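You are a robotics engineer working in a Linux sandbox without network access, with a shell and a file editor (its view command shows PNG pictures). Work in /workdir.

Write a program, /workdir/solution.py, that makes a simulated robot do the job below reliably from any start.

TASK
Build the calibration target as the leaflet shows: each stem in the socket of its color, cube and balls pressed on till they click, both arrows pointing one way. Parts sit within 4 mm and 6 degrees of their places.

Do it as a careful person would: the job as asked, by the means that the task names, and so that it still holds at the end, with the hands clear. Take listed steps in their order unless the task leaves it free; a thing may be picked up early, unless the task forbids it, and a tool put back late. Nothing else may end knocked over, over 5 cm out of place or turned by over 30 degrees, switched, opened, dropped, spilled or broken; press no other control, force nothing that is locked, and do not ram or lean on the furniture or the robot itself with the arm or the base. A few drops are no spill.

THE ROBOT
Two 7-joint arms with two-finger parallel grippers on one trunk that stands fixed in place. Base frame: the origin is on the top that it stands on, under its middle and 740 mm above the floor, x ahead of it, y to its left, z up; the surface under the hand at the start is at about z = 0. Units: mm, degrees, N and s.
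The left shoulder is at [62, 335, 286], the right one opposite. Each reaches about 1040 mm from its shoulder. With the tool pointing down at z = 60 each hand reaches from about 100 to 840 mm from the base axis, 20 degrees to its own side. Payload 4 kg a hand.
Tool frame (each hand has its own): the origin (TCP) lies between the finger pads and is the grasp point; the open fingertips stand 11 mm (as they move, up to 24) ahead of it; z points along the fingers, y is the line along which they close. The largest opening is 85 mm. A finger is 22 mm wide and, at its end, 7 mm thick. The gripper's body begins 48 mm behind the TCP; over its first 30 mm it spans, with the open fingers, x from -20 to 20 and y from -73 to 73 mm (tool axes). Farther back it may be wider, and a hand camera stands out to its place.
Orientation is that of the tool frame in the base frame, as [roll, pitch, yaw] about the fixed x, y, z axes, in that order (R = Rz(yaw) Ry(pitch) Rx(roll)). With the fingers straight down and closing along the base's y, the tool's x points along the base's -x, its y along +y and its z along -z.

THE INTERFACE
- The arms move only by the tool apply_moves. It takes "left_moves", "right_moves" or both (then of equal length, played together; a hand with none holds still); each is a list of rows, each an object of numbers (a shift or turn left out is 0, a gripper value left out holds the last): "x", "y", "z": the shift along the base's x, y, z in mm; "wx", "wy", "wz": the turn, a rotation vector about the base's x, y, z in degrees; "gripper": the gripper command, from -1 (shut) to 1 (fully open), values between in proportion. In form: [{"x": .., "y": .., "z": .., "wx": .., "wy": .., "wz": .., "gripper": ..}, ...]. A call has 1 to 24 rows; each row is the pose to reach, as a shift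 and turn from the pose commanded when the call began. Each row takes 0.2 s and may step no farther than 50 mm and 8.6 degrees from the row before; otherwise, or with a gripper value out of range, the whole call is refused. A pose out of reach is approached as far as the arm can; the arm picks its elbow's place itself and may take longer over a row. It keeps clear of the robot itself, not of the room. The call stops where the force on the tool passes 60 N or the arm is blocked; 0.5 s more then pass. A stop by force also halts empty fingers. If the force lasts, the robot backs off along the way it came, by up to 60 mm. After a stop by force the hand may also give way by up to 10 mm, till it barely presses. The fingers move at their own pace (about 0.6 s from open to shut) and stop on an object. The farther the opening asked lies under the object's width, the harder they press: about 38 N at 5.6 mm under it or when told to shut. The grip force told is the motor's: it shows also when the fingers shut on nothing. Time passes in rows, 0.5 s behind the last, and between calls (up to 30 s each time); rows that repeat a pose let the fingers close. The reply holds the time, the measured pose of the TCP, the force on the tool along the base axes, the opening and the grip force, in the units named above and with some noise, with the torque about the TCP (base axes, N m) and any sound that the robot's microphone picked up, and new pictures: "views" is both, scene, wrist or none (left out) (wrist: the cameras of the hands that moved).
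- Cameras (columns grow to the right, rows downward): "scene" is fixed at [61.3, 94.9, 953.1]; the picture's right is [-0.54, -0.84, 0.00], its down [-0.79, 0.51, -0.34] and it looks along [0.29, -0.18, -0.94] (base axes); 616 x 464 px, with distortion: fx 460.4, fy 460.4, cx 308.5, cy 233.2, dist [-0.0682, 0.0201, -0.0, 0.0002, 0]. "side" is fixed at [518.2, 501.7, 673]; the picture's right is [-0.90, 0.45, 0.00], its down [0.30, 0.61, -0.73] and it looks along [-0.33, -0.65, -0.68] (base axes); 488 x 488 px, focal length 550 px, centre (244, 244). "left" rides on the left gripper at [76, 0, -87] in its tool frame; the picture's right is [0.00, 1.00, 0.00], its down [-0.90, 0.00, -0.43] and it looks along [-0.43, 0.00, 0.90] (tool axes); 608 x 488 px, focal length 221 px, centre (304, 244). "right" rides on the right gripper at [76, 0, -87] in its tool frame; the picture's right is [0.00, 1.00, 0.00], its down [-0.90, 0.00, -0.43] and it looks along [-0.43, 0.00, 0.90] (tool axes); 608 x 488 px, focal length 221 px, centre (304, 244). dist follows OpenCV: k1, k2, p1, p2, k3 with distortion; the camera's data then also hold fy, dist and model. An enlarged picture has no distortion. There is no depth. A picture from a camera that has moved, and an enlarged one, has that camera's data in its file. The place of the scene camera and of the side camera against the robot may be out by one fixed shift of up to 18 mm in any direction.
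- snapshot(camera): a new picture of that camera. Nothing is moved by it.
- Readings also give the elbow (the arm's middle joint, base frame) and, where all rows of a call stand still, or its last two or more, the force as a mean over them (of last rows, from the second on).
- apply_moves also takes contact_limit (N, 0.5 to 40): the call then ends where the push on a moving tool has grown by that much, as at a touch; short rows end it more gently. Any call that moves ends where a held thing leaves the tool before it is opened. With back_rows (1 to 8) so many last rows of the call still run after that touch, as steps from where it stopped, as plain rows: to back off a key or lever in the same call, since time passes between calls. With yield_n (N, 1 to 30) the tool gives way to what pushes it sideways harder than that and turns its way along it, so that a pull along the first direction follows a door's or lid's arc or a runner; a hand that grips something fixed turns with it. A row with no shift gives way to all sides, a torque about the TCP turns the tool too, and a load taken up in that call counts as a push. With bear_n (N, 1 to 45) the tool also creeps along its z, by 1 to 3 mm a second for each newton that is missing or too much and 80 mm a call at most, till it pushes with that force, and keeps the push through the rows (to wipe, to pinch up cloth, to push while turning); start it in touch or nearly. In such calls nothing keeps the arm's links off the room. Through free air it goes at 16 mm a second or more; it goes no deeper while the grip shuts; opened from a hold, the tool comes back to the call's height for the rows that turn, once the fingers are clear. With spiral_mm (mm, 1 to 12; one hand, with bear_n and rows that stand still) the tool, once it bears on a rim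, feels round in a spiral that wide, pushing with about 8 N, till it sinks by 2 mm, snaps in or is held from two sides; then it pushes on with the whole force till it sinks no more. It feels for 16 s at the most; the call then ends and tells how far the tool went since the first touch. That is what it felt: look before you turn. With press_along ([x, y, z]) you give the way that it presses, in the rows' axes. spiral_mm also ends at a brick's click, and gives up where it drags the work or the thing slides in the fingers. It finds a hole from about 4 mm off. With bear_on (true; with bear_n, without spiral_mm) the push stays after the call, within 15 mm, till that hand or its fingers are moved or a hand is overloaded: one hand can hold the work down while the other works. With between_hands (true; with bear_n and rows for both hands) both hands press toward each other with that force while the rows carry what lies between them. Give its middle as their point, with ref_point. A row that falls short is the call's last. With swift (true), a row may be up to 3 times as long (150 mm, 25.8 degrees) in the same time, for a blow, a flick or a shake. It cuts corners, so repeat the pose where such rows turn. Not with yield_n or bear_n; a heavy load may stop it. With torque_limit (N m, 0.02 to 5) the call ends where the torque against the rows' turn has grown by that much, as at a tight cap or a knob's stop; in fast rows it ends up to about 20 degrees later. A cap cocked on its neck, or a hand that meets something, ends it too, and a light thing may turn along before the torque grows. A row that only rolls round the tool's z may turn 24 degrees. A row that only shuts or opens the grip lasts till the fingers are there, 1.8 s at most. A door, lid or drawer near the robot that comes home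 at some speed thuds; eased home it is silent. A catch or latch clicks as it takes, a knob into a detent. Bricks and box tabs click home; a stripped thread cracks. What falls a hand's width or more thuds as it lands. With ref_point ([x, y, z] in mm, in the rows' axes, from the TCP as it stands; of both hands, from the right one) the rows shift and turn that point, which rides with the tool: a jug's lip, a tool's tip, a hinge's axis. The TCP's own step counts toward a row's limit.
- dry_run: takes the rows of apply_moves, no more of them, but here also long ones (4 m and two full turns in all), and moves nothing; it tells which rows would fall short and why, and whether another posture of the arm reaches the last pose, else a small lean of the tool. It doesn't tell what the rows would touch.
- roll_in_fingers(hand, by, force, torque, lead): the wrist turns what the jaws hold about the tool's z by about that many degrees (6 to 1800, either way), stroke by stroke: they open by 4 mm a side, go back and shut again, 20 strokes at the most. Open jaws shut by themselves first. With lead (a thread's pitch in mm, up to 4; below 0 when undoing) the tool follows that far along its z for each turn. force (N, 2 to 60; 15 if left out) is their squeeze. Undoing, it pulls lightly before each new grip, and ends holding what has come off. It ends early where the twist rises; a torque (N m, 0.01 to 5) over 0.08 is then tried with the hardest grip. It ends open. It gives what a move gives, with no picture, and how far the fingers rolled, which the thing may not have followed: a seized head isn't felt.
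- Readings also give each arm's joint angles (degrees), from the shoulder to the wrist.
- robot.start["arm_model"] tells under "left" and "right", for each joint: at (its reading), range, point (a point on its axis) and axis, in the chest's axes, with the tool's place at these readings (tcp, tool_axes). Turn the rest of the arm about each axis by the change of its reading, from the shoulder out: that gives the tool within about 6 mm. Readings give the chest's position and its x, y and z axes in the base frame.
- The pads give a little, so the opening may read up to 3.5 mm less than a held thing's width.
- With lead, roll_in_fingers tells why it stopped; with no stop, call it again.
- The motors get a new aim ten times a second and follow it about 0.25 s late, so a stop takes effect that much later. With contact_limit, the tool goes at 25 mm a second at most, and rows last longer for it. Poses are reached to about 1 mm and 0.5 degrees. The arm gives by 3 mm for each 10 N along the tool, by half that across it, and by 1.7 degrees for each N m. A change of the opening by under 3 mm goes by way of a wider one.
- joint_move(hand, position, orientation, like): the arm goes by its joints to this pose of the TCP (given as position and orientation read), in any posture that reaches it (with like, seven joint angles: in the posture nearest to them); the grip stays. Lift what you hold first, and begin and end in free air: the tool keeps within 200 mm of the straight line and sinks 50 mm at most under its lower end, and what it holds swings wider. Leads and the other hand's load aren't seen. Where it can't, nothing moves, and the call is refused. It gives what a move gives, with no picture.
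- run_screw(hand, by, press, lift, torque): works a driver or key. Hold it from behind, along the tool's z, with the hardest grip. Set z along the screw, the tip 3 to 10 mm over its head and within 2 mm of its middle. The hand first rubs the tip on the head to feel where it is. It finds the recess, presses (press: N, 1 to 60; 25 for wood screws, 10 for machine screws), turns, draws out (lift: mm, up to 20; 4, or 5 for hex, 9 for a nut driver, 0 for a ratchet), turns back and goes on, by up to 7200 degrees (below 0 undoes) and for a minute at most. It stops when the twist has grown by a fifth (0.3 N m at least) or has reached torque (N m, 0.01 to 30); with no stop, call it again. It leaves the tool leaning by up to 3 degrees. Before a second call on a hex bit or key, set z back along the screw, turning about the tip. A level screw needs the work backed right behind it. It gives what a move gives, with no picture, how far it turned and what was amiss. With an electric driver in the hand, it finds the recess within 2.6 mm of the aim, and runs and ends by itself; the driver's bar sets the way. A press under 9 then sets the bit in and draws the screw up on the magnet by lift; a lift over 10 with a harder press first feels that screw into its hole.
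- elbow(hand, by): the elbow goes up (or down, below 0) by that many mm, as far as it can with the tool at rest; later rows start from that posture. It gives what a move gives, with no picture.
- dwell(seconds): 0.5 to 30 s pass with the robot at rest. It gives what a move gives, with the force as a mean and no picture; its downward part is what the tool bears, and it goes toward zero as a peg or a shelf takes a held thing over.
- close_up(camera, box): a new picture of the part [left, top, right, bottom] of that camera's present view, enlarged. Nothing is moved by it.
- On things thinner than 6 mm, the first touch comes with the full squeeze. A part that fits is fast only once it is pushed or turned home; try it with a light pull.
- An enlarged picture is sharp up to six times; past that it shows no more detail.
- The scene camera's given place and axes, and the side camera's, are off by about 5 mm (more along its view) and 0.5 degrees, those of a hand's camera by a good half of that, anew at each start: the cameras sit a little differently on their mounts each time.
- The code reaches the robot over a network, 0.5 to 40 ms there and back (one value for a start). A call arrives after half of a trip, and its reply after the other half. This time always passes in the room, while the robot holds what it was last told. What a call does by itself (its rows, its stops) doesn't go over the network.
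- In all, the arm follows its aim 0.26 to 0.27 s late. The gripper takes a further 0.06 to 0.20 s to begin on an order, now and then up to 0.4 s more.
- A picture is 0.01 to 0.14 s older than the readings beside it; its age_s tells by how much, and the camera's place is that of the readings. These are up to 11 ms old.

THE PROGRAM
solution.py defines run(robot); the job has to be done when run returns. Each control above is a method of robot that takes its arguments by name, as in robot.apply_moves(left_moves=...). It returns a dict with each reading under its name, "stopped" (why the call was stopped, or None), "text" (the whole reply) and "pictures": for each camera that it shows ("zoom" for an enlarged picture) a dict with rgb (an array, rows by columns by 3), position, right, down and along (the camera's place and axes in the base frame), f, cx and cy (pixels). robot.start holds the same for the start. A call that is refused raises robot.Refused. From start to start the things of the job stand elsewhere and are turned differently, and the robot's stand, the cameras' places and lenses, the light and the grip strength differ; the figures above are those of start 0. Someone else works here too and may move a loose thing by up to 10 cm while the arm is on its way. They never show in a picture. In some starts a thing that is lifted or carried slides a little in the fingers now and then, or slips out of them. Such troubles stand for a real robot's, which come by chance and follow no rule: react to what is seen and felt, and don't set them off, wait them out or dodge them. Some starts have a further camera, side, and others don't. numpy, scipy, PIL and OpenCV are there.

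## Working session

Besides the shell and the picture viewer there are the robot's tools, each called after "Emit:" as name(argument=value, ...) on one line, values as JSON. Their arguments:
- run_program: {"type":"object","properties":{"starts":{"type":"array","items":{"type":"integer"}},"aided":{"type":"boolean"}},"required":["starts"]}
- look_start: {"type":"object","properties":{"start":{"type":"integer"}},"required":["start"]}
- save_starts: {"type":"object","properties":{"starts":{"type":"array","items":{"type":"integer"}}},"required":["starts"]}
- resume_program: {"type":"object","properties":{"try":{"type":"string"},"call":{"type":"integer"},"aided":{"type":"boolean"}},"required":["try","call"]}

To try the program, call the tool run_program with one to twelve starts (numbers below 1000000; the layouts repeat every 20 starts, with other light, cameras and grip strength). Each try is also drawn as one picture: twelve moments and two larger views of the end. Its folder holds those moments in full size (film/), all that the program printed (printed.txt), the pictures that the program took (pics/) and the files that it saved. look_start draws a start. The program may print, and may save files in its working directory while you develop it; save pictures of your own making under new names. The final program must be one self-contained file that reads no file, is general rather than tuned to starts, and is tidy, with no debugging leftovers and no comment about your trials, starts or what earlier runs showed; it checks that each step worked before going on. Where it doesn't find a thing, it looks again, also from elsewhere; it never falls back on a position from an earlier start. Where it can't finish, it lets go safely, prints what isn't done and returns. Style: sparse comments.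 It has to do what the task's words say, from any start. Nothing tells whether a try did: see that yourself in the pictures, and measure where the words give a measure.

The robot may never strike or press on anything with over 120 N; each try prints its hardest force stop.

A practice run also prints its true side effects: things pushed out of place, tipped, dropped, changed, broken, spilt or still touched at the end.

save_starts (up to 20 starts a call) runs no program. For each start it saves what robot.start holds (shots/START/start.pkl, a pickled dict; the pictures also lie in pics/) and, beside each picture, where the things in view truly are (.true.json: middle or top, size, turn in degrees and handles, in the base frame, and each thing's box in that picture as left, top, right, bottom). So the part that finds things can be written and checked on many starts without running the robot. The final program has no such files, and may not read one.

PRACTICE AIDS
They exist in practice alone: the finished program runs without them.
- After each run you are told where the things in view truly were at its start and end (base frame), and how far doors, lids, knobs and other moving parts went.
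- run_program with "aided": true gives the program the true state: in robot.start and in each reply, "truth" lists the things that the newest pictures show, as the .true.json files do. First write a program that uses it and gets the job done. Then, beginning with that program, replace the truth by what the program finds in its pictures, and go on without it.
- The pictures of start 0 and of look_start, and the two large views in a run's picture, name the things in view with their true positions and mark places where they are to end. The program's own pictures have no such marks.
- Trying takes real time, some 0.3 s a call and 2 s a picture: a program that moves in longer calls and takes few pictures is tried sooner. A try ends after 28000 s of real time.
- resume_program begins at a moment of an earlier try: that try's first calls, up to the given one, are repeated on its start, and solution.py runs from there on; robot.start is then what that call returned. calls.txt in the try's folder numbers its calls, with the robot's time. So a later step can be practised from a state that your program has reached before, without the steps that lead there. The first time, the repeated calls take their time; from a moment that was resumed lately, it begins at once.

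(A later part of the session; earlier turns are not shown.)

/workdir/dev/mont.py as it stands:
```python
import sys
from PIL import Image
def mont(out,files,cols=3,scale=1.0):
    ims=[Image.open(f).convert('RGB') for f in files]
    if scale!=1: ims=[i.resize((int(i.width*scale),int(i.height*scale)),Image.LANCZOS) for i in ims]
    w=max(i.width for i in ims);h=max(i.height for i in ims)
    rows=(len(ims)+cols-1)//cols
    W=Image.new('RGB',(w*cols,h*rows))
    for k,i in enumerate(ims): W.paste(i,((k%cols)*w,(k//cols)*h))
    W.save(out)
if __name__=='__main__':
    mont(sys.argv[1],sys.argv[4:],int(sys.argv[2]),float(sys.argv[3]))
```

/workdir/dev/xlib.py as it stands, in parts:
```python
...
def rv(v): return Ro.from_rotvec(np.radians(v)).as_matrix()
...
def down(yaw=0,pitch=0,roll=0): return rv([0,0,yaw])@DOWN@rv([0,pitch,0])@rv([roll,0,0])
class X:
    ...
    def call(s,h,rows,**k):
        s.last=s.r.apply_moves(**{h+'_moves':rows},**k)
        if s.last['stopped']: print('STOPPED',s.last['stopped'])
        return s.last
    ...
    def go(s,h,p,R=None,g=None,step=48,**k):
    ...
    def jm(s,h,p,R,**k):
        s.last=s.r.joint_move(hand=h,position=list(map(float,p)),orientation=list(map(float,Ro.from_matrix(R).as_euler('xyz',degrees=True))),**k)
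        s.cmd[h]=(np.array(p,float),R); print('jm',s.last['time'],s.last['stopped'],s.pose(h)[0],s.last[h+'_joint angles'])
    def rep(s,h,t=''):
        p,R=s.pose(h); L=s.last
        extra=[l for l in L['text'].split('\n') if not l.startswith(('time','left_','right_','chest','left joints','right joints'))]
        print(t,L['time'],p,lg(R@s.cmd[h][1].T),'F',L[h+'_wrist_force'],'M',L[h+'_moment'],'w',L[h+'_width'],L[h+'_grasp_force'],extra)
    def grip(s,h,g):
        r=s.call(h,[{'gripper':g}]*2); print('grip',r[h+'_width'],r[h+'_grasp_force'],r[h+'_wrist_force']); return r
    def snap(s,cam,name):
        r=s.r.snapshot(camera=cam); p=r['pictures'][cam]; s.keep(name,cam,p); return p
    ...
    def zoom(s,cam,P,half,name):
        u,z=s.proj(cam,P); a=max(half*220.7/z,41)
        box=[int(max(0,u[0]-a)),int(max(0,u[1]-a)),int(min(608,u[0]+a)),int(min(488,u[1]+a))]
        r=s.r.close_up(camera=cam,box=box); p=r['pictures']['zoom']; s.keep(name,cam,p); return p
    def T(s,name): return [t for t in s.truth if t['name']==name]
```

Emit:
run_program(starts=[15], aided=true)

```text
start 15: the program ran to its end; ended at 50 s after 39 calls; force stops 0; side effects: target cube is still touched; picture: runs/006_start15/film.png
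truly, at the start (base frame, mm): target base middle [329.0, 75.0, 23.0], turned 87.0 degrees; green stem middle [377.0, 435.0, 58.0], turned -130.0 degrees; red stem middle [345.0, 397.0, 38.0], turned -130.0 degrees; blue stem middle [313.0, 358.0, 68.0], turned -130.0 degrees; yellow stem middle [281.0, 320.0, 48.0], turned -130.0 degrees; marker ball middle [403.0, -112.0, 16.0], turned -24.0 degrees; marker ball middle [276.0, -161.0, 16.0], turned -44.0 degrees; marker ball middle [185.0, 173.0, 16.0], turned 53.0 degrees; marker ball middle [269.0, -70.0, 16.0], turned -22.0 degrees; code cube middle [143.0, 38.0, 20.0], turned 115.0 degrees; leaflet middle [556.0, 44.0, 133.0], turned -87.0 degrees; stem holder middle [329.0, 377.0, 11.0], turned -130.0 degrees; pen pot middle [555.0, 500.0, 49.0], turned -90.0 degrees; notebook middle [555.0, -320.0, 7.0], turned -96.0 degrees
truly, at the end (base frame, mm): target base middle [329.0, 75.0, 23.0], turned 87.0 degrees; green stem middle [377.0, 435.0, 58.0], turned -130.0 degrees; red stem middle [345.0, 397.0, 38.0], turned -130.0 degrees; blue stem middle [313.0, 358.0, 68.0], turned -130.0 degrees; yellow stem middle [281.0, 320.0, 48.0], turned -130.0 degrees; marker ball middle [403.0, -112.0, 16.0], turned -24.0 degrees; marker ball middle [276.0, -161.0, 16.0], turned -44.0 degrees; marker ball middle [185.0, 173.0, 16.0], turned 53.0 degrees; marker ball middle [272.0, -69.0, 16.0], turned -22.0 degrees; code cube middle [300.0, 109.0, 296.0], turned -180.0 degrees; stem holder middle [329.0, 377.0, 11.0], turned -130.0 degrees; leaflet middle [556.0, 44.0, 133.0], turned -87.0 degrees; pen pot middle [555.0, 500.0, 49.0], turned -90.0 degrees
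go err right [455, -64, 330] [457.  -65.  329.3] [-0.1  0.1 -0. ] [19.6, 24.7, -22.8, 72.7, 9.4, 84.1, 138.4]
jm 13.7 None [299.9 229.6 279.9] [-64.2, 31.9, -33.3, 129.8, 136.6, -75.5, -29.2]
grip 34.1 0.1 [0.2, -1.0, -0.3]
grip 0.1 32.2 [0.1, -0.9, 0.2]
go err right [269, -70, 80] [268.2 -71.3  78.5] [ 0.2  0.  -0.1] [30.8, 28.9, -26.9, 125.0, 25.1, 31.4, 103.5]
go err right [269, -70, 25] [267.1 -70.9  25.6] [ 0.2 -0.   0. ] [37.2, 36.1, -19.0, 127.4, 32.2, 21.3, 96.8]
 27.6 [267.1 -70.9  25.6] [-0.2  0.  -0. ] F [-0.4, 0.0, 0.2] M [0.01, -0.06, 0.02] w 46.8 0.0 []
grip 24.0 42.7 [-1.2, 0.6, 1.6]
 29.1 [267.5 -71.1  26.1] [-0.2  0.  -0.1] F [-1.2, 0.6, 1.6] M [0.0, -0.02, 0.0] w 24.0 42.7 []
go err right [269, -70, 100] [268.7 -73.   99.8] [0.2 0.1 0. ] [28.5, 26.1, -29.3, 123.9, 22.2, 35.2, 106.2]
 30.0 [268.7 -73.   99.8] [-0.2 -0.1 -0. ] F [-0.2, 1.1, 0.0] M [-0.01, 0.0, 0.02] w 24.0 42.5 []
 31.7 [299.2 101.3 248.8] [-0.3  0.  -0.1] F [0.4, 0.1, -0.1] M [-0.01, 0.0, 0.02] w 24.0 42.8 []
go err right [300, 120, 290] [298.  120.9 290. ] [ 0.2 -0.2  0.1] [-5.3, 23.6, -65.4, 114.3, -15.7, 19.2, 142.2]
 33.7 [298.  120.9 290. ] [-0.2  0.2 -0.1] F [0.5, -0.5, 0.5] M [0.02, 0.0, 0.01] w 24.0 42.6 []
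go err right [269, -70, 100] [271.9 -66.2  97.5] [ 0.1 -0.   0.1] [32.9, 25.9, -23.8, 123.0, 18.3, 34.4, 110.1]
 35.6 [271.9 -66.2  97.5] [-0.1  0.  -0.1] F [0.1, -0.5, -0.7] M [-0.02, 0.01, 0.01] w 24.0 42.8 []
 37.1 [270.  -70.1  26.4] [ 0. -0. -0.] F [0.5, -0.1, -0.9] M [-0.04, -0.05, -0.02] w 24.0 42.4 []
grip 47.2 0.1 [1.3, 0.2, 0.1]
 44.1 [143.2  39.5  29.9] [-0.27 -0.13  0.3 ] F [-0.7, -0.4, -0.6] M [0.03, 0.01, -0.01] w 84.7 0.2 []
grip 40.1 43.2 [-0.3, -0.9, 0.4]
 45.9 [142.7  39.7  30.3] [-0.13  0.05 -0.  ] F [-0.3, -0.9, 0.4] M [-0.03, 0.0, 0.03] w 40.1 43.2 []
go err right [143, 38, 150] [145.2  38.  153.6] [ 0.13 -0.05  0.  ] [64.6, 22.0, -15.9, 112.1, 8.0, 47.1, 30.2]
 47.1 [145.2  38.  153.6] [-0.13  0.05 -0.  ] F [0.0, 0.1, 0.0] M [-0.01, 0.01, 0.0] w 40.1 42.7 []
 50.4 [299.3  99.9 300.8] [ 0.1 -0.2  0. ] F [-0.5, -0.5, 0.0] M [-0.02, 0.01, -0.02] w 40.1 42.6 []
```

```bash
cd /workdir; R=runs/006_start15; python3 dev/mont.py dev/m.png 4 0.8 $R/{gz0,gz1,gz2,gz3,ballz0,ballz1,ballz2,ballz3,ballz4,cubez0,cubez1,cubez2}.png
```

```text
(no output)
```

View /workdir/dev/m.png

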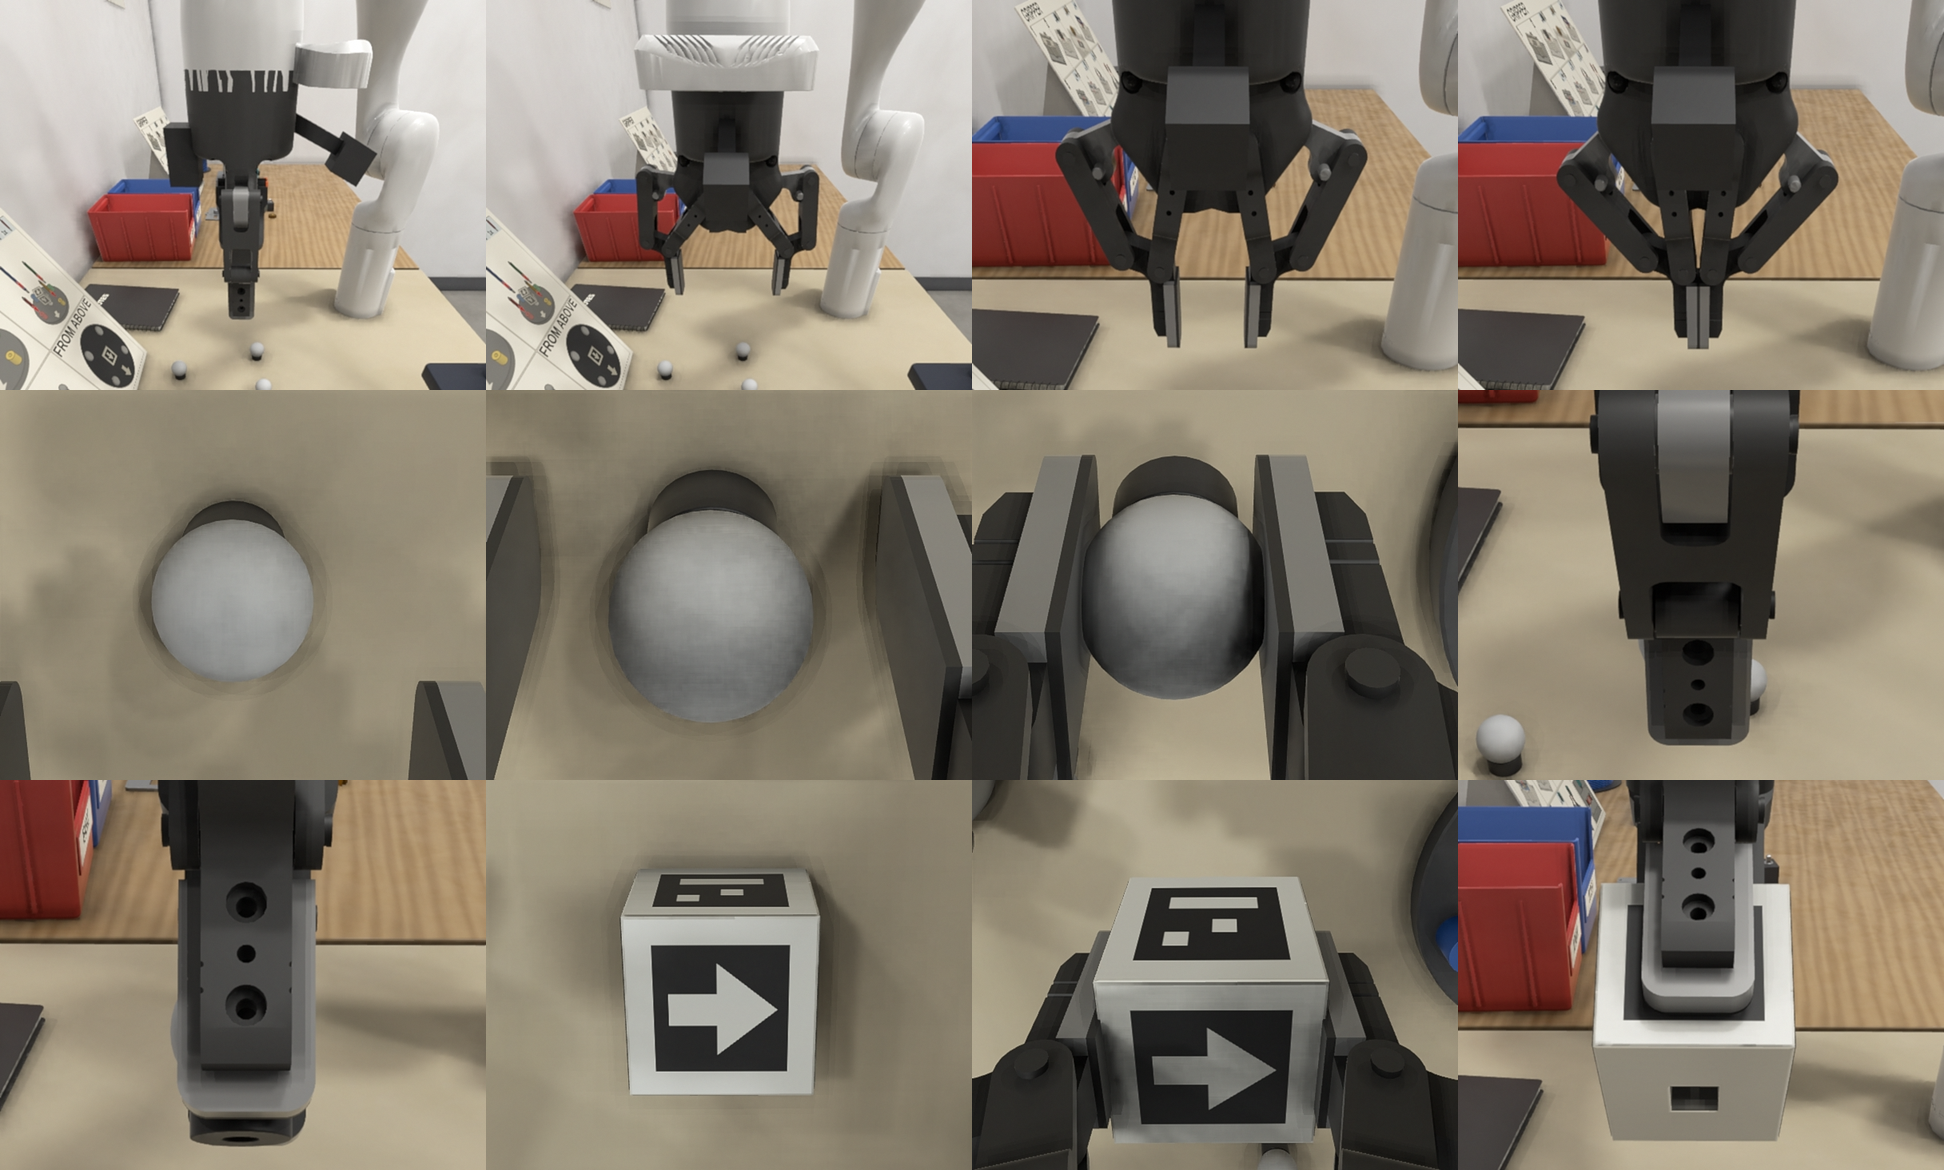

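```bash
cd /workdir; cat > dev/e4.py <<'EOF'
def run(robot):
    x=X(robot)
    x.go('left',[397,371,380]); x.go('right',[400,-250,380])
    zz=np.array([0,1,-.3]);zz/=np.linalg.norm(zz); y=np.cross(zz,[0,0,1]);y/=np.linalg.norm(y);RL=np.array([np.cross(y,zz),y,zz]).T
    x.jm('right',[300,-230,280],RL,like=[-66.05,32.6,-35.77,129.82,137.07,-74.42,-30.11])
    h='left'
    B=np.array([329,75,0.])
    k=0
    for yaw,z,dx,pitch in [(0,150,-30,0),(60,110,-40,0),(120,150,-30,0),(180,110,-30,0),(180,110,0,-25),(90,110,0,-30),(90,70,-76,0)]:
        R=down(yaw,pitch)
        x.go(h,B+[0,0,z]+R[:,0]*dx,R); x.call(h,[{}]); x.rep(h)
        x.zoom(h,B+[0,0,20],100,f'bz{k}')
        k+=1
    x.go(h,[329,200,250],down(40))
    S=np.array([313,358,130.])
    x.go(h,S+[0,0,70],down(50),g=-0.2); x.call(h,[{}])
    x.snap(h,'s0'); x.zoom(h,S,20,'sz0'); x.zoom(h,S-[0,0,60],110,'sz1')
    R=down(50)
    x.go(h,S+[0,0,50]-R[:,0]*76,R); x.call(h,[{}]); x.zoom(h,S,20,'sz2')
    x.go(h,S+[0,0,40],R); x.call(h,[{}]); x.zoom(h,S,20,'sz3')
    x.go(h,S+[0,0,-15],R,step=10); x.call(h,[{}]); x.rep(h); x.zoom(h,S-[0,0,40],60,'sz4')
    x.grip(h,-1); x.rep(h)
    x.go(h,S+[0,0,25],R,step=10);x.rep(h); x.zoom(h,S-[0,0,10],70,'sz5')
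    x.go(h,S+[0,0,100],R)
    x.go(h,[300,-60,330],down(0)); x.call(h,[{}]); x.rep(h); x.zoom(h,[300,-60,290],70,'sz6')
    x.zoom('right',[300,-60,280],70,'sz7')
    x.zoom('right',[300,-60,230],20,'sz8')
    x.go(h,[300,-60,330],down(90)); x.call(h,[{}]); x.rep(h)
    x.zoom('right',[300,-60,280],70,'sz9')
    x.zoom('right',[300,-60,335],20,'sz10')
EOF
cat dev/xlib.py dev/e4.py > solution.py
```

```text
(no output)
```

Emit:
run_program(starts=[15], aided=true)

```text
start 15: the program crashed; ended at 54 s after 46 calls; force stops 0; side effects: target blue is still touched; picture: runs/007_start15/film.png
truly, at the start (base frame, mm): target base middle [329.0, 75.0, 23.0], turned 87.0 degrees; green stem middle [377.0, 435.0, 58.0], turned -130.0 degrees; red stem middle [345.0, 397.0, 38.0], turned -130.0 degrees; blue stem middle [313.0, 358.0, 68.0], turned -130.0 degrees; yellow stem middle [281.0, 320.0, 48.0], turned -130.0 degrees; marker ball middle [403.0, -112.0, 16.0], turned -24.0 degrees; marker ball middle [276.0, -161.0, 16.0], turned -44.0 degrees; marker ball middle [185.0, 173.0, 16.0], turned 53.0 degrees; marker ball middle [269.0, -70.0, 16.0], turned -22.0 degrees; code cube middle [143.0, 38.0, 20.0], turned 115.0 degrees; leaflet middle [556.0, 44.0, 133.0], turned -87.0 degrees; stem holder middle [329.0, 377.0, 11.0], turned -130.0 degrees; pen pot middle [555.0, 500.0, 49.0], turned -90.0 degrees; notebook middle [555.0, -320.0, 7.0], turned -96.0 degrees
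truly, at the end (base frame, mm): target base middle [329.0, 75.0, 23.0], turned 87.0 degrees; green stem middle [322.0, 412.0, 58.0], turned -149.0 degrees; red stem middle [289.0, 374.0, 38.0], turned -146.0 degrees; blue stem middle [283.0, 119.0, 244.0], turned -164.0 degrees; yellow stem middle [224.0, 299.0, 48.0], turned -92.0 degrees; marker ball middle [403.0, -112.0, 16.0], turned -24.0 degrees; marker ball middle [276.0, -161.0, 16.0], turned -44.0 degrees; marker ball middle [185.0, 173.0, 16.0], turned 53.0 degrees; marker ball middle [269.0, -70.0, 16.0], turned -22.0 degrees; code cube middle [143.0, 38.0, 20.0], turned 115.0 degrees; leaflet middle [556.0, 44.0, 133.0], turned -87.0 degrees; stem holder middle [273.0, 355.0, 11.0], turned -131.0 degrees; notebook middle [555.0, -320.0, 7.0], turned -96.0 degrees
.5, 0.1] M [-0.02, 0.01, 0.0] w 85.5 0.0 []
go err left [329. 151.  70.] [330.  153.1  68.3] [  3.85 -34.49 -65.92] [143.4, -86.4, 87.4, 116.4, 56.7, 74.8, -54.0]
 35.8 [329.9 153.   67.8] [-3.53 34.42 65.86] F [-0.4, 1.3, 0.5] M [0.02, -0.02, -0.01] w 85.5 0.1 []
go err left [329, 200, 250] [329.6 200.  247.9] [-23.97 -24.94 -65.62] [156.3, -64.5, 81.8, 94.3, 33.2, 108.6, -7.8]
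go err left [313. 358. 200.] [316.4 357.9 199.2] [-19.26 -28.62 -65.62] [128.9, -64.6, 85.9, 106.0, 37.3, 105.2, 4.4]
go err left [361.85 416.22 180.  ] [365.7 416.1 179.3] [-19.37 -29.07 -65.85] [127.6, -61.7, 98.8, 96.0, 41.5, 105.2, 22.5]
go err left [313. 358. 170.] [314.8 359.6 170. ] [-19.65 -28.35 -65.7 ] [129.3, -59.0, 97.1, 108.4, 37.0, 96.1, 12.5]
go err left [313. 358. 115.] [314.2 359.5 114.1] [-19.58 -28.81 -65.79] [130.8, -64.5, 102.0, 111.3, 42.8, 90.7, 10.9]
 47.1 [314.4 359.5 114.5] [19.46 28.72 65.76] F [0.5, 0.5, 0.6] M [-0.01, 0.01, 0.0] w 34.3 0.0 []
grip 19.3 42.6 [1.4, 0.1, 6.5]
 48.6 [316.8 359.2 116.9] [19.29 26.72 66.32] F [1.4, 0.1, 6.5] M [0.53, -0.84, -0.05] w 19.3 42.6 []
go err left [313. 358. 155.] [314.3 360.2 153.9] [-19.4  -28.42 -65.85] [129.3, -60.5, 98.2, 109.6, 38.6, 94.3, 12.0]
 50.0 [314.3 360.2 153.9] [19.4  28.42 65.85] F [-0.8, 0.8, -2.8] M [0.06, -0.22, 0.01] w 11.5 43.0 []
go err left [313. 358. 230.] [313.8 359.6 228.1] [-19.45 -28.61 -65.76] [127.3, -54.0, 92.4, 104.0, 31.2, 102.3, 14.4]
go err left [300, -60, 330] [307.  115.5 288.9] [-34.33 -10.39 -86.3 ] [175.4, -55.1, 91.2, 84.1, 28.5, 111.8, 5.4]
 53.7 [307.2 116.  288.8] [34.33 10.42 86.4 ] F [0.2, -0.4, 0.3] M [-0.01, 0.0, -0.02] w 11.5 43.2 []
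Traceback (most recent call last):
  File "solution.py", line 83, in run
    x.go(h,[300,-60,330],down(0)); x.call(h,[{}]); x.rep(h); x.zoom(h,[300,-60,290],70,'sz6')
                                                             ~~~~~~^^^^^^^^^^^^^^^^^^^^^^^^^^
  File "solution.py", line 57, in zoom
    r=s.r.close_up(camera=cam,box=box); p=r['pictures']['zoom']; s.keep(name,cam,p); return p
Refused: 36700 is not a number from 0 to 488
```

```bash
cd /workdir; R=runs/007_start15; python3 dev/mont.py dev/m.png 4 0.8 $R/sz{0,1,2,3,4,5,6,7,8,9,10}.png $R/bz5.png
```

```text
Traceback (most recent call last):
  File "/workdir/dev/mont.py", line 12, in <module>
    mont(sys.argv[1],sys.argv[4:],int(sys.argv[2]),float(sys.argv[3]))
    ~~~~^^^^^^^^^^^^^^^^^^^^^^^^^^^^^^^^^^^^^^^^^^^^^^^^^^^^^^^^^^^^^^
  File "/workdir/dev/mont.py", line 4, in mont
    ims=[Image.open(f).convert('RGB') for f in files]
         ~~~~~~~~~~^^^
FileNotFoundError: [Errno 2] No such file or directory: 'runs/007_start15/sz6.png'
```

View /workdir/dev/m.png

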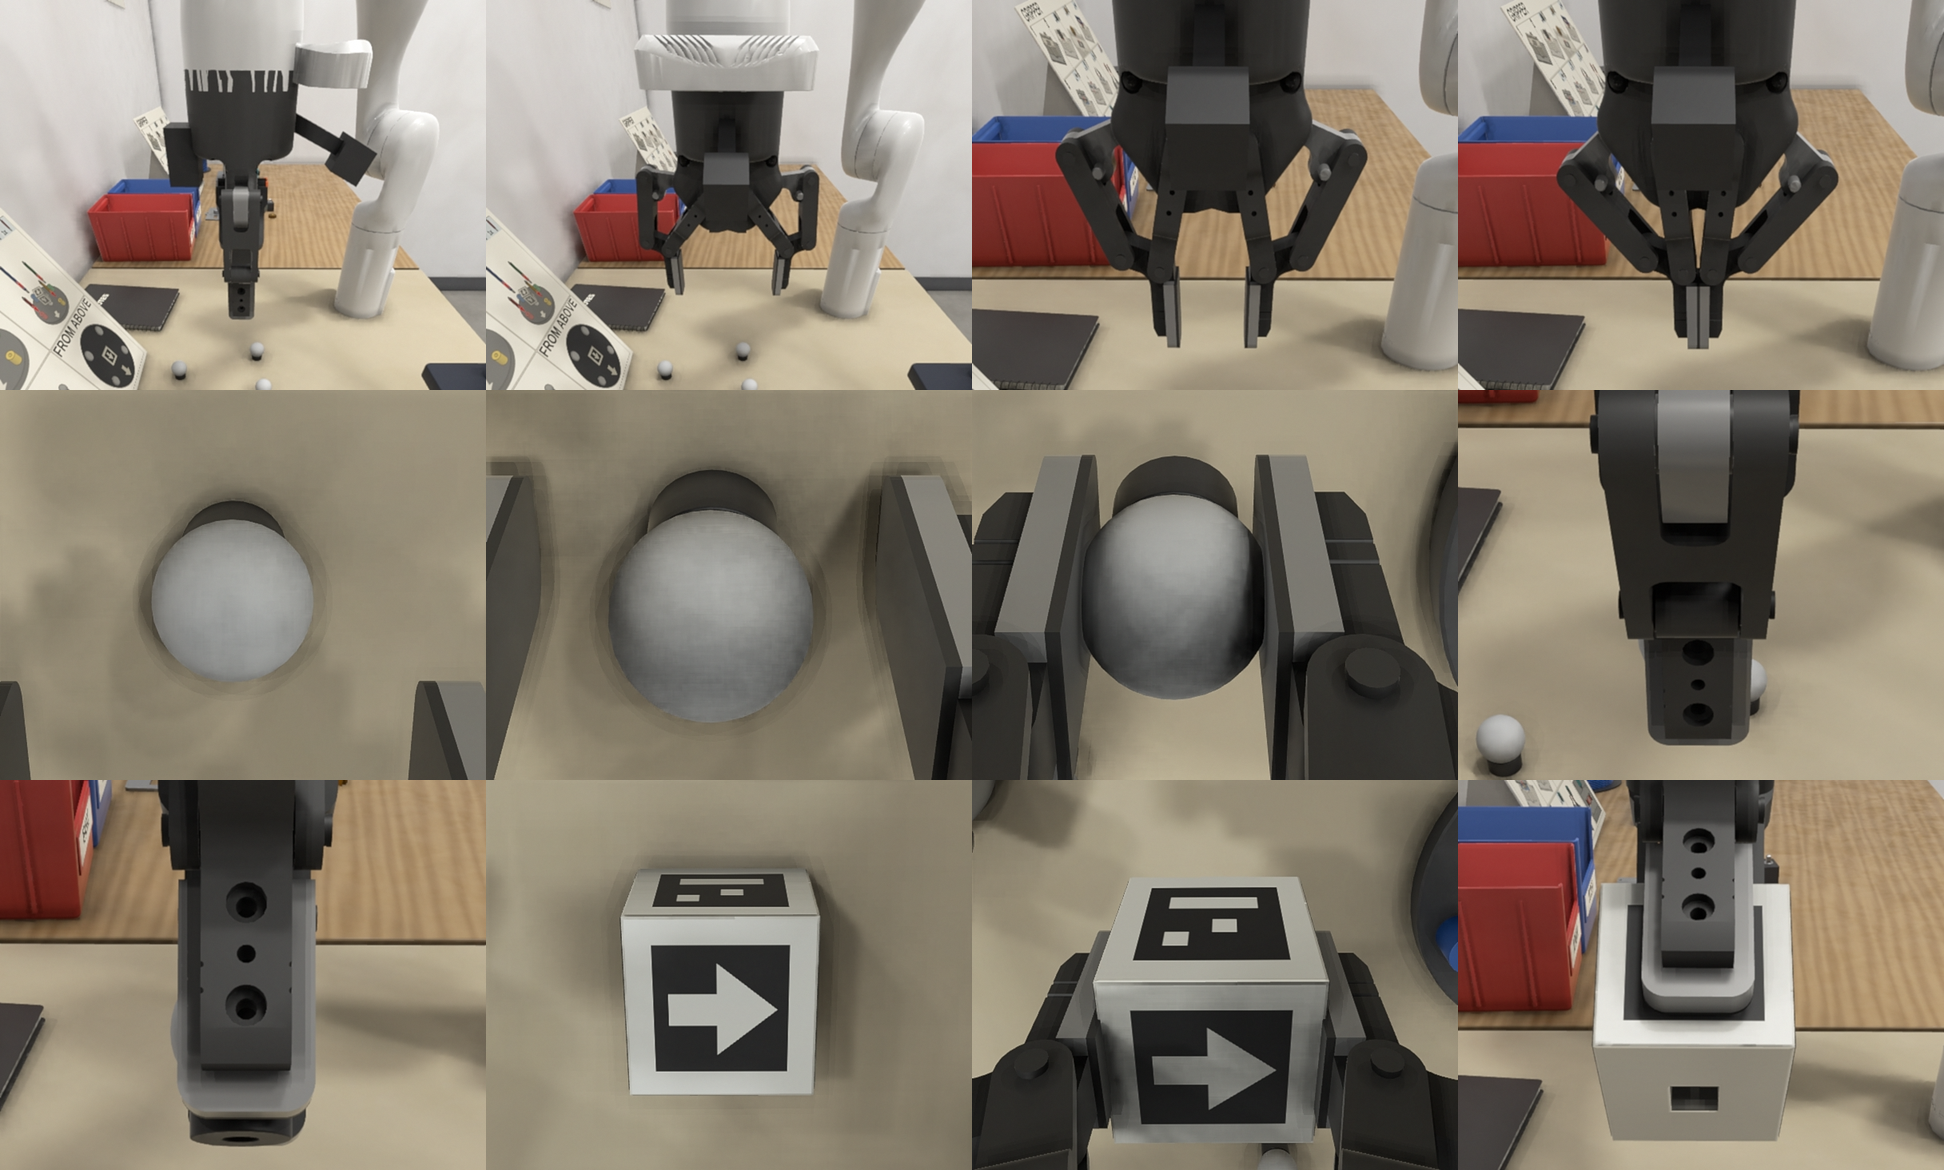

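```bash
cd /workdir; R=runs/007_start15; head -c 2600 $R/printed.txt;  python3 dev/mont.py dev/m.png 4 0.8 $R/sz{0,1,2,3,4,5}.png $R/bz{0,5}.png
```

```text
go err right [400, -250, 380] [ 402.6 -247.7  380.6] [-0.1  0.1 -0. ] [-3.5, 5.9, -19.0, 87.0, 1.9, 87.2, 164.4]
jm 17.1 None [ 300.3 -230.4  279.7] [-64.9, 32.1, -34.0, 129.9, 136.6, -75.1, -29.4]
go err left [359.  75. 150.] [358.5  75.6 147.3] [-0.2 -0.1 -0.1] [175.6, -36.9, 116.8, 111.8, 39.7, 57.0, 102.2]
 20.0 [359.3  75.1 147.6] [ 0.  -0.1 -0. ] F [-0.6, 0.9, -0.4] M [-0.01, -0.02, 0.01] w 85.5 0.0 []
 23.1 [349.  109.7 110.1] [ 0.09 -0.05  0.1 ] F [1.3, 0.4, 0.0] M [0.03, 0.04, -0.02] w 85.5 0.1 []
 26.1 [314.4 100.5 149.4] [-0.22 -0.01 -0.1 ] F [-0.5, 0.1, 0.2] M [0.01, -0.02, 0.0] w 85.5 0.0 []
 29.3 [297.6  74.3 109.3] [ 0.   0.1 -0.2] F [0.1, -0.1, -0.8] M [-0.03, 0.02, -0.02] w 85.5 0.0 []
 31.4 [327.9  74.8 108.9] [-0.09 -0.1  -0.06] F [0.3, 0.3, -0.1] M [0.0, 0.02, 0.02] w 85.5 0.0 []
 33.5 [329.3  75.8 108.6] [-3.53 -3.17 74.47] F [0.1, 0.5, 0.1] M [-0.02, 0.01, 0.0] w 85.5 0.0 []
go err left [329. 151.  70.] [330.  153.1  68.3] [  3.85 -34.49 -65.92] [143.4, -86.4, 87.4, 116.4, 56.7, 74.8, -54.0]
 35.8 [329.9 153.   67.8] [-3.53 34.42 65.86] F [-0.4, 1.3, 0.5] M [0.02, -0.02, -0.01] w 85.5 0.1 []
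go err left [329, 200, 250] [329.6 200.  247.9] [-23.97 -24.94 -65.62] [156.3, -64.5, 81.8, 94.3, 33.2, 108.6, -7.8]
go err left [313. 358. 200.] [316.4 357.9 199.2] [-19.26 -28.62 -65.62] [128.9, -64.6, 85.9, 106.0, 37.3, 105.2, 4.4]
go err left [361.85 416.22 180.  ] [365.7 416.1 179.3] [-19.37 -29.07 -65.85] [127.6, -61.7, 98.8, 96.0, 41.5, 105.2, 22.5]
go err left [313. 358. 170.] [314.8 359.6 170. ] [-19.65 -28.35 -65.7 ] [129.3, -59.0, 97.1, 108.4, 37.0, 96.1, 12.5]
go err left [313. 358. 115.] [314.2 359.5 114.1] [-19.58 -28.81 -65.79] [130.8, -64.5, 102.0, 111.3, 42.8, 90.7, 10.9]
 47.1 [314.4 359.5 114.5] [19.46 28.72 65.76] F [0.5, 0.5, 0.6] M [-0.01, 0.01, 0.0] w 34.3 0.0 []
grip 19.3 42.6 [1.4, 0.1, 6.5]
 48.6 [316.8 359.2 116.9] [19.29 26.72 66.32] F [1.4, 0.1, 6.5] M [0.53, -0.84, -0.05] w 19.3 42.6 []
go err left [313. 358. 155.] [314.3 360.2 153.9] [-19.4  -28.42 -65.85] [129.3, -60.5, 98.2, 109.6, 38.6, 94.3, 12.0]
 50.0 [314.3 360.2 153.9] [19.4  28.42 65.85] F [-0.8, 0.8, -2.8] M [0.06, -0.22, 0.01] w 11.5 43.0 []
go err left [313. 358. 230.] [313.8 359.6 228.1] [-19.45 -28.61 -65.76] [127.3, -54.0, 92.4, 104.0, 31.2, 102.3, 14.4]
go err left [300, -60, 330] [307.  115.5 288.9] [-34.33 -10.39 -86.3 ] [175.4, -55.1, 91.2, 84.1, 28.5, 111.8, 5.4]
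 53.7 [307.2 116.  288.8] [34.33 10.42 86.4 ] F [0.2, -0.4, 0.3] M [-0.01, 0.0, -0.02] w 11.5 43.2 []
Traceback (most recent call last):
```

View /workdir/dev/m.png

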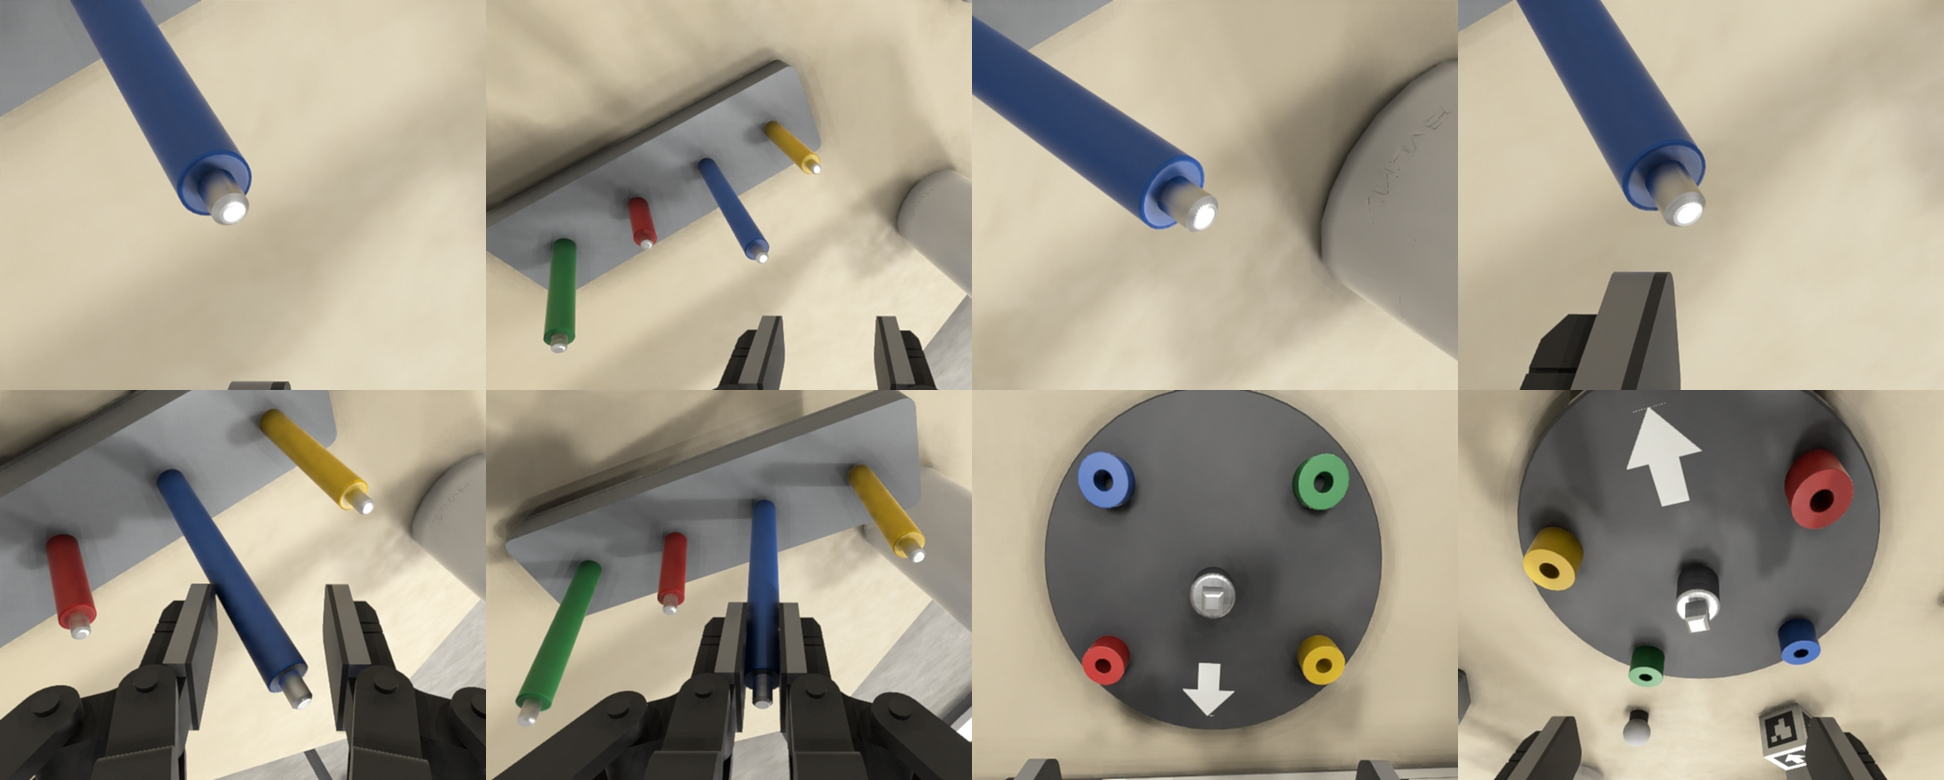

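```bash
cd /workdir
cat > dev/geo1.py <<'EOF'
import sys;sys.path.insert(0,'dev')
from xlib import *
import cv2
from scipy.optimize import least_squares
M0=np.array([[0,1,0],[-.9028,0,-.4301],[-.4301,0,.9028]]).T
M0=Ro.from_matrix(M0).as_matrix()
class V:
    def __init__(s,f):
        d=pickle.load(open(f,'rb'));c=d['pic'];s.h=d['cam'];s.p=d['pose'][s.h][0]
        A=Ro.from_matrix(np.array([c['right'],c['down'],c['along']]).T).as_matrix(); s.R=A@M0.T
        s.given=c['position']
        s.f,s.c=c['f'],np.array([c['cx'],c['cy']])-.5; s.rgb=c['rgb']; s.im=cv2.GaussianBlur(c['rgb'].astype(np.float32),(0,0),.8)
    def cam(s,m): return s.p+s.R@(np.array([76.3,0,-86.7])+m[:3]), s.R@rv(m[3:])@M0
    def proj(s,P,m):
        c,A=s.cam(m);q=(P-c)@A; return s.c+s.f*q[...,:2]/q[...,2:]
def circle(c,r,n=48):
    a=np.arange(n)*2*np.pi/n; u=np.c_[np.cos(a),np.sin(a),0*a]; return c+r*u,u
def search(v,uv,n,w,sign):
    t=np.arange(-w,w+.01,.5); g=(uv[:,None]+t[None,:,None]*n[:,None]).astype(np.float32)
    s=cv2.remap(v.im,g[...,0],g[...,1],cv2.INTER_LINEAR,borderMode=cv2.BORDER_REPLICATE).max(2)
    d=sign*np.gradient(s,axis=1)*2; k=np.clip(d.argmax(1),1,len(t)-2);i=np.arange(len(k))
    a,b,c=d[i,k-1],d[i,k],d[i,k+1]; o=t[k]+.25*np.clip((a-c)/np.minimum(a-2*b+c,-1e-6),-1,1)
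    H,W=v.im.shape[:2]
    ok=(b>4)&(k>1)&(k<len(t)-2)&(uv[:,0]>w)&(uv[:,0]<W-w)&(uv[:,1]>w)&(uv[:,1]<H-w)
    return uv+o[:,None]*n,ok
if __name__=='__main__':
  for files in ([f'runs/003_start15/bz{k}.pkl' for k in (0,1,2,3,4,5,8,9)],[f'runs/007_start15/bz{k}.pkl' for k in range(7)]):
    vs=[V(f) for f in files]
    # mount6, base xy, yaw, sockets 8, ztop, rout, rhole, zdisc, rdisc
    th=np.r_[np.zeros(6),329,75,-3,50,-50,50,50,-50,50,-50,-50,28,11,4.2,10,88.]
    def model(th):
        Rz=rv([0,0,th[8]]);o=[]
        for k in range(4):
            c=np.r_[th[6:8],th[17]]+Rz@np.r_[th[9+2*k:11+2*k],0]
            o+=[(*circle(c,th[18]),-1),(*circle(c,th[19],24),1)]
        o.append((*circle(np.r_[th[6:8],th[20]],th[21],120),1))
        return o
    for w in (8,5,3,2,1.5,1,1):
        obs=[]
        for v in vs:
            for j,(P,U,sg) in enumerate(model(th)):
                uv=v.proj(P,th[:6]);T=v.proj(P+.01*np.cross([0,0,1],U),th[:6])-uv;n=np.c_[T[:,1],-T[:,0]];n/=np.linalg.norm(n,axis=1)[:,None]
                n*=np.sign(((v.proj(P+U*.01,th[:6])-uv)*n).sum(1))[:,None]
                e,ok=search(v,uv,n,max(2,w*v.f/230),sg)
                if j==8: ok&=((v.cam(th[:6])[0]-P)*U).sum(1)<0
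                obs.append((v,j,e,n,ok))
        def res(t):
            m=model(t);r=[((v.proj(m[j][0],t[:6])-e)*n).sum(1)[ok] for v,j,e,n,ok in obs]
            return np.r_[np.concatenate(r),(t[8]+3)*100]
        th=least_squares(res,th,loss='soft_l1' if w>2 else 'cauchy',f_scale=.5,max_nfev=15).x
    r=res(th);print('mount',th[:6],'base',th[6:9],'\nsock',th[9:17],'ztop,rout,rhole,zdisc,rdisc',th[17:],'med',np.median(abs(r)))
    S=th[9:17].reshape(4,2);print(np.hypot(*S.T),np.degrees(np.arctan2(S[:,1],S[:,0])))
    m=model(th)
    for v in vs: print(np.array([np.median(abs(((v.proj(m[j][0],th[:6])-e)*n).sum(1)[ok])) if ok.any() else -1 for vv,j,e,n,ok in obs if vv is v]), v.given-v.cam(th[:6]*0)[0])
EOF
python3 dev/geo1.py
```

```text
mount [-1.51  1.37  6.14 -0.02  0.09 -0.69] base [328.96  75.36  -3.  ] 
sock [ 52.02 -45.19  46.55  54.49 -52.74  44.89 -47.   -50.75] ztop,rout,rhole,zdisc,rdisc [29.31 10.86  4.23 10.45 87.65] med 0.26038399518632016
[68.91 71.67 69.26 69.17] [ -40.98   49.49  139.6  -132.8 ]
[1.08 0.89 0.5  0.57 0.64 0.69 0.39 0.56 0.46] [1.63 0.38 0.27]
[0.51 0.12 0.18 0.22 0.31 0.35 0.32 0.27 0.3 ] [2.01 0.37 0.51]
[0.29 0.84 0.45 0.58 0.27 0.34 0.26 0.24 0.43] [1.6  0.35 0.1 ]
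[0.28 0.33 0.1  0.34 0.18 0.11 0.21 0.13 0.21] [1.71 0.65 0.15]
[0.35 0.63 0.25 0.27 0.15 0.24 0.34 0.18 0.17] [1.56 0.52 0.42]
[0.32 0.82 0.17 0.59 0.17 0.18 0.41 0.17 0.16] [1.6  0.24 0.29]
[0.74 0.39 0.36 0.2  0.1  0.16 0.3  0.19 0.2 ] [1.73 0.52 0.6 ]
[0.84 0.27 0.63 0.47 0.29 0.23 0.4  0.34 0.26] [1.73 0.72 0.44]
mount [ 2.03  2.91 -0.52  0.35  0.02  0.05] base [328.91  75.17  -3.  ] 
sock [ 53.61 -49.81  47.05  53.37 -52.41  46.02 -48.1  -50.29] ztop,rout,rhole,zdisc,rdisc [31.95 10.92  4.13 13.17 88.13] med 0.21989429305795072
[73.17 71.15 69.75 69.58] [ -42.9    48.6   138.72 -133.72]
[0.6  0.63 0.44 0.84 0.31 0.4  0.16 0.37 0.14] [-0.16 -0.14 -0.58]
[0.7  0.54 0.62 0.59 0.34 0.29 0.29 0.63 0.32] [-0.25 -0.25 -0.09]
[0.55 0.42 0.66 0.48 0.23 0.2  0.18 0.22 0.12] [-0.1  -0.1  -0.36]
[0.2  0.45 0.5  0.37 0.21 0.26 0.1  0.16 0.22] [-0.08  0.02 -0.22]
[0.37 0.52 0.35 0.28 0.23 0.25 0.22 0.39 0.13] [-0.42 -0.34 -0.3 ]
[0.42 0.66 0.27 0.35 0.17 0.21 0.13 0.37 0.16] [ 0.07 -0.15 -0.18]
[0.91 0.4  0.48 0.36 0.11 0.43 0.32 0.46 0.18] [-0.13 -0.24  0.12]
```

```bash
cd /workdir; cat > dev/geo2.py <<'EOF'
from geo1 import *
HUE={'red':0,'yellow':25,'green':65,'blue':110}
def holes(v):
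    hsv=cv2.cvtColor(v.rgb,cv2.COLOR_RGB2HSV).astype(int);out={}
    for k,h in HUE.items():
        dh=abs((hsv[...,0]-h+90)%180-90)
        m=(dh<14)&(hsv[...,1]>(130 if k in('yellow','red') else 70))&(hsv[...,2]>90)
        if not m.any(): continue
        m&=hsv[...,2]>.75*np.percentile(hsv[...,2][m],90)
        cs,hi=cv2.findContours(m.astype(np.uint8),cv2.RETR_CCOMP,cv2.CHAIN_APPROX_NONE)
        c=[c for c,h in zip(cs,hi[0]) if h[3]>=0 and len(c)>25]
        if c: out[k]=np.array(cv2.fitEllipse(max(c,key=len))[0])
    return out
names=['red','yellow','green','blue']
sets=([f'runs/003_start15/bz{k}.pkl' for k in (0,1,2,3,4,5,8,9)],[f'runs/007_start15/bz{k}.pkl' for k in range(7)])
for files in sets:
    vs=[V(f) for f in files];H=[holes(v) for v in vs]
    th=np.r_[np.zeros(6),(np.array([50,-50,50,50,-50,50,-50,-50.]).reshape(4,2)+[329,75]).ravel(),30,11,4.2,329,75,12,88]
    def S(t): return np.c_[t[6:14].reshape(4,2),[t[14]]*4]
    def res(t): return np.r_[np.concatenate([v.proj(S(t)[names.index(k)],t[:6])-u for v,h in zip(vs,H) for k,u in h.items()]),t[:6]*.05]
    th=least_squares(res,th,loss='soft_l1').x
    def model(th):
        o=[]
        for c in S(th): o+=[(*circle(c,th[15]),-1),(*circle(c,th[16],24),1)]
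        o.append((*circle(th[17:20],th[20],120),1))
        return o
    for w in (3,2,1.5,1,1):
        obs=[]
        for v in vs:
            for j,(P,U,sg) in enumerate(model(th)):
                uv=v.proj(P,th[:6]);T=v.proj(P+.01*np.cross([0,0,1],U),th[:6])-uv;n=np.c_[T[:,1],-T[:,0]];n/=np.linalg.norm(n,axis=1)[:,None]
                n*=np.sign(((v.proj(P+U*.01,th[:6])-uv)*n).sum(1))[:,None]
                e,ok=search(v,uv,n,max(2,w*v.f/230),sg)
                if j==8: ok&=((v.cam(th[:6])[0]-P)*U).sum(1)<0
                obs.append((v,j,e,n,ok))
        def res(t):
            m=model(t);r=[((v.proj(m[j][0],t[:6])-e)*n).sum(1)[ok] for v,j,e,n,ok in obs]
            return np.concatenate(r)
        th=least_squares(res,th,loss='cauchy',f_scale=.5,max_nfev=15).x
    r=res(th);print('mount',th[:6],'ztop,rout,rhole',th[14:17],'disc',th[17:],'med',np.median(abs(r)))
    Q=S(th)[:,:2]-th[17:19];print(np.hypot(*Q.T),np.degrees(np.arctan2(Q[:,1],Q[:,0])),[round(np.linalg.norm(Q[i]-Q[j]),2) for i in range(4) for j in range(i)])
    m=model(th)
    for v in vs: print(np.array([np.median(abs(((v.proj(m[j][0],th[:6])-e)*n).sum(1)[ok])) if ok.any() else -1 for vv,j,e,n,ok in obs if vv is v]))
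EOF
cd dev; ln -sfn ../runs runs; ln -sfn ../shots shots; python3 geo2.py
```

```text
mount [-1.65  1.62  6.63 -0.01  0.12 -0.54] ztop,rout,rhole [28.9  10.9   4.22] disc [328.95  75.37   9.94  87.64] med 0.24516734058445444
[68.6  68.68 69.23 69.13] [ -56.59   58.39  136.46 -135.95] [np.float64(115.77), np.float64(136.93), np.float64(86.86), np.float64(87.94), np.float64(136.73), np.float64(95.75)]
[0.37 0.48 0.54 0.62 0.62 0.68 0.48 0.5  0.46]
[0.31 0.25 0.24 0.19 0.31 0.25 0.29 0.27 0.26]
[0.17 0.24 0.31 0.37 0.38 0.45 0.39 0.33 0.48]
[0.2  0.24 0.13 0.15 0.09 0.11 0.18 0.15 0.2 ]
[0.23 0.15 0.2  0.22 0.1  0.2  0.47 0.21 0.2 ]
[0.24 0.19 0.22 0.15 0.16 0.14 0.54 0.18 0.12]
[0.25 0.12 0.18 0.1  0.08 0.15 0.41 0.18 0.17]
[0.44 0.38 0.26 0.16 0.21 0.21 0.45 0.36 0.26]
mount [ 2.05  2.61 -0.44  0.29  0.01 -0.03] ztop,rout,rhole [32.   10.97  4.17] disc [328.9   75.19  13.13  88.12] med 0.209078830493111
[69.05 69.1  69.7  69.55] [ -57.31   57.73  135.77 -136.63] [np.float64(116.54), np.float64(137.84), np.float64(87.39), np.float64(88.46), np.float64(137.57), np.float64(96.37)]
[0.32 0.25 0.25 0.23 0.17 0.21 0.19 0.22 0.15]
[0.22 0.18 0.21 0.2  0.38 0.3  0.49 0.51 0.32]
[0.2  0.25 0.21 0.1  0.2  0.25 0.27 0.15 0.14]
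[0.1  0.09 0.22 0.34 0.27 0.17 0.13 0.27 0.14]
[0.18 0.15 0.22 0.15 0.22 0.36 0.25 0.51 0.14]
[0.17 0.14 0.12 0.1  0.2  0.33 0.15 0.44 0.14]
[0.33 0.22 0.2  0.18 0.18 0.54 0.39 0.49 0.2 ]
```

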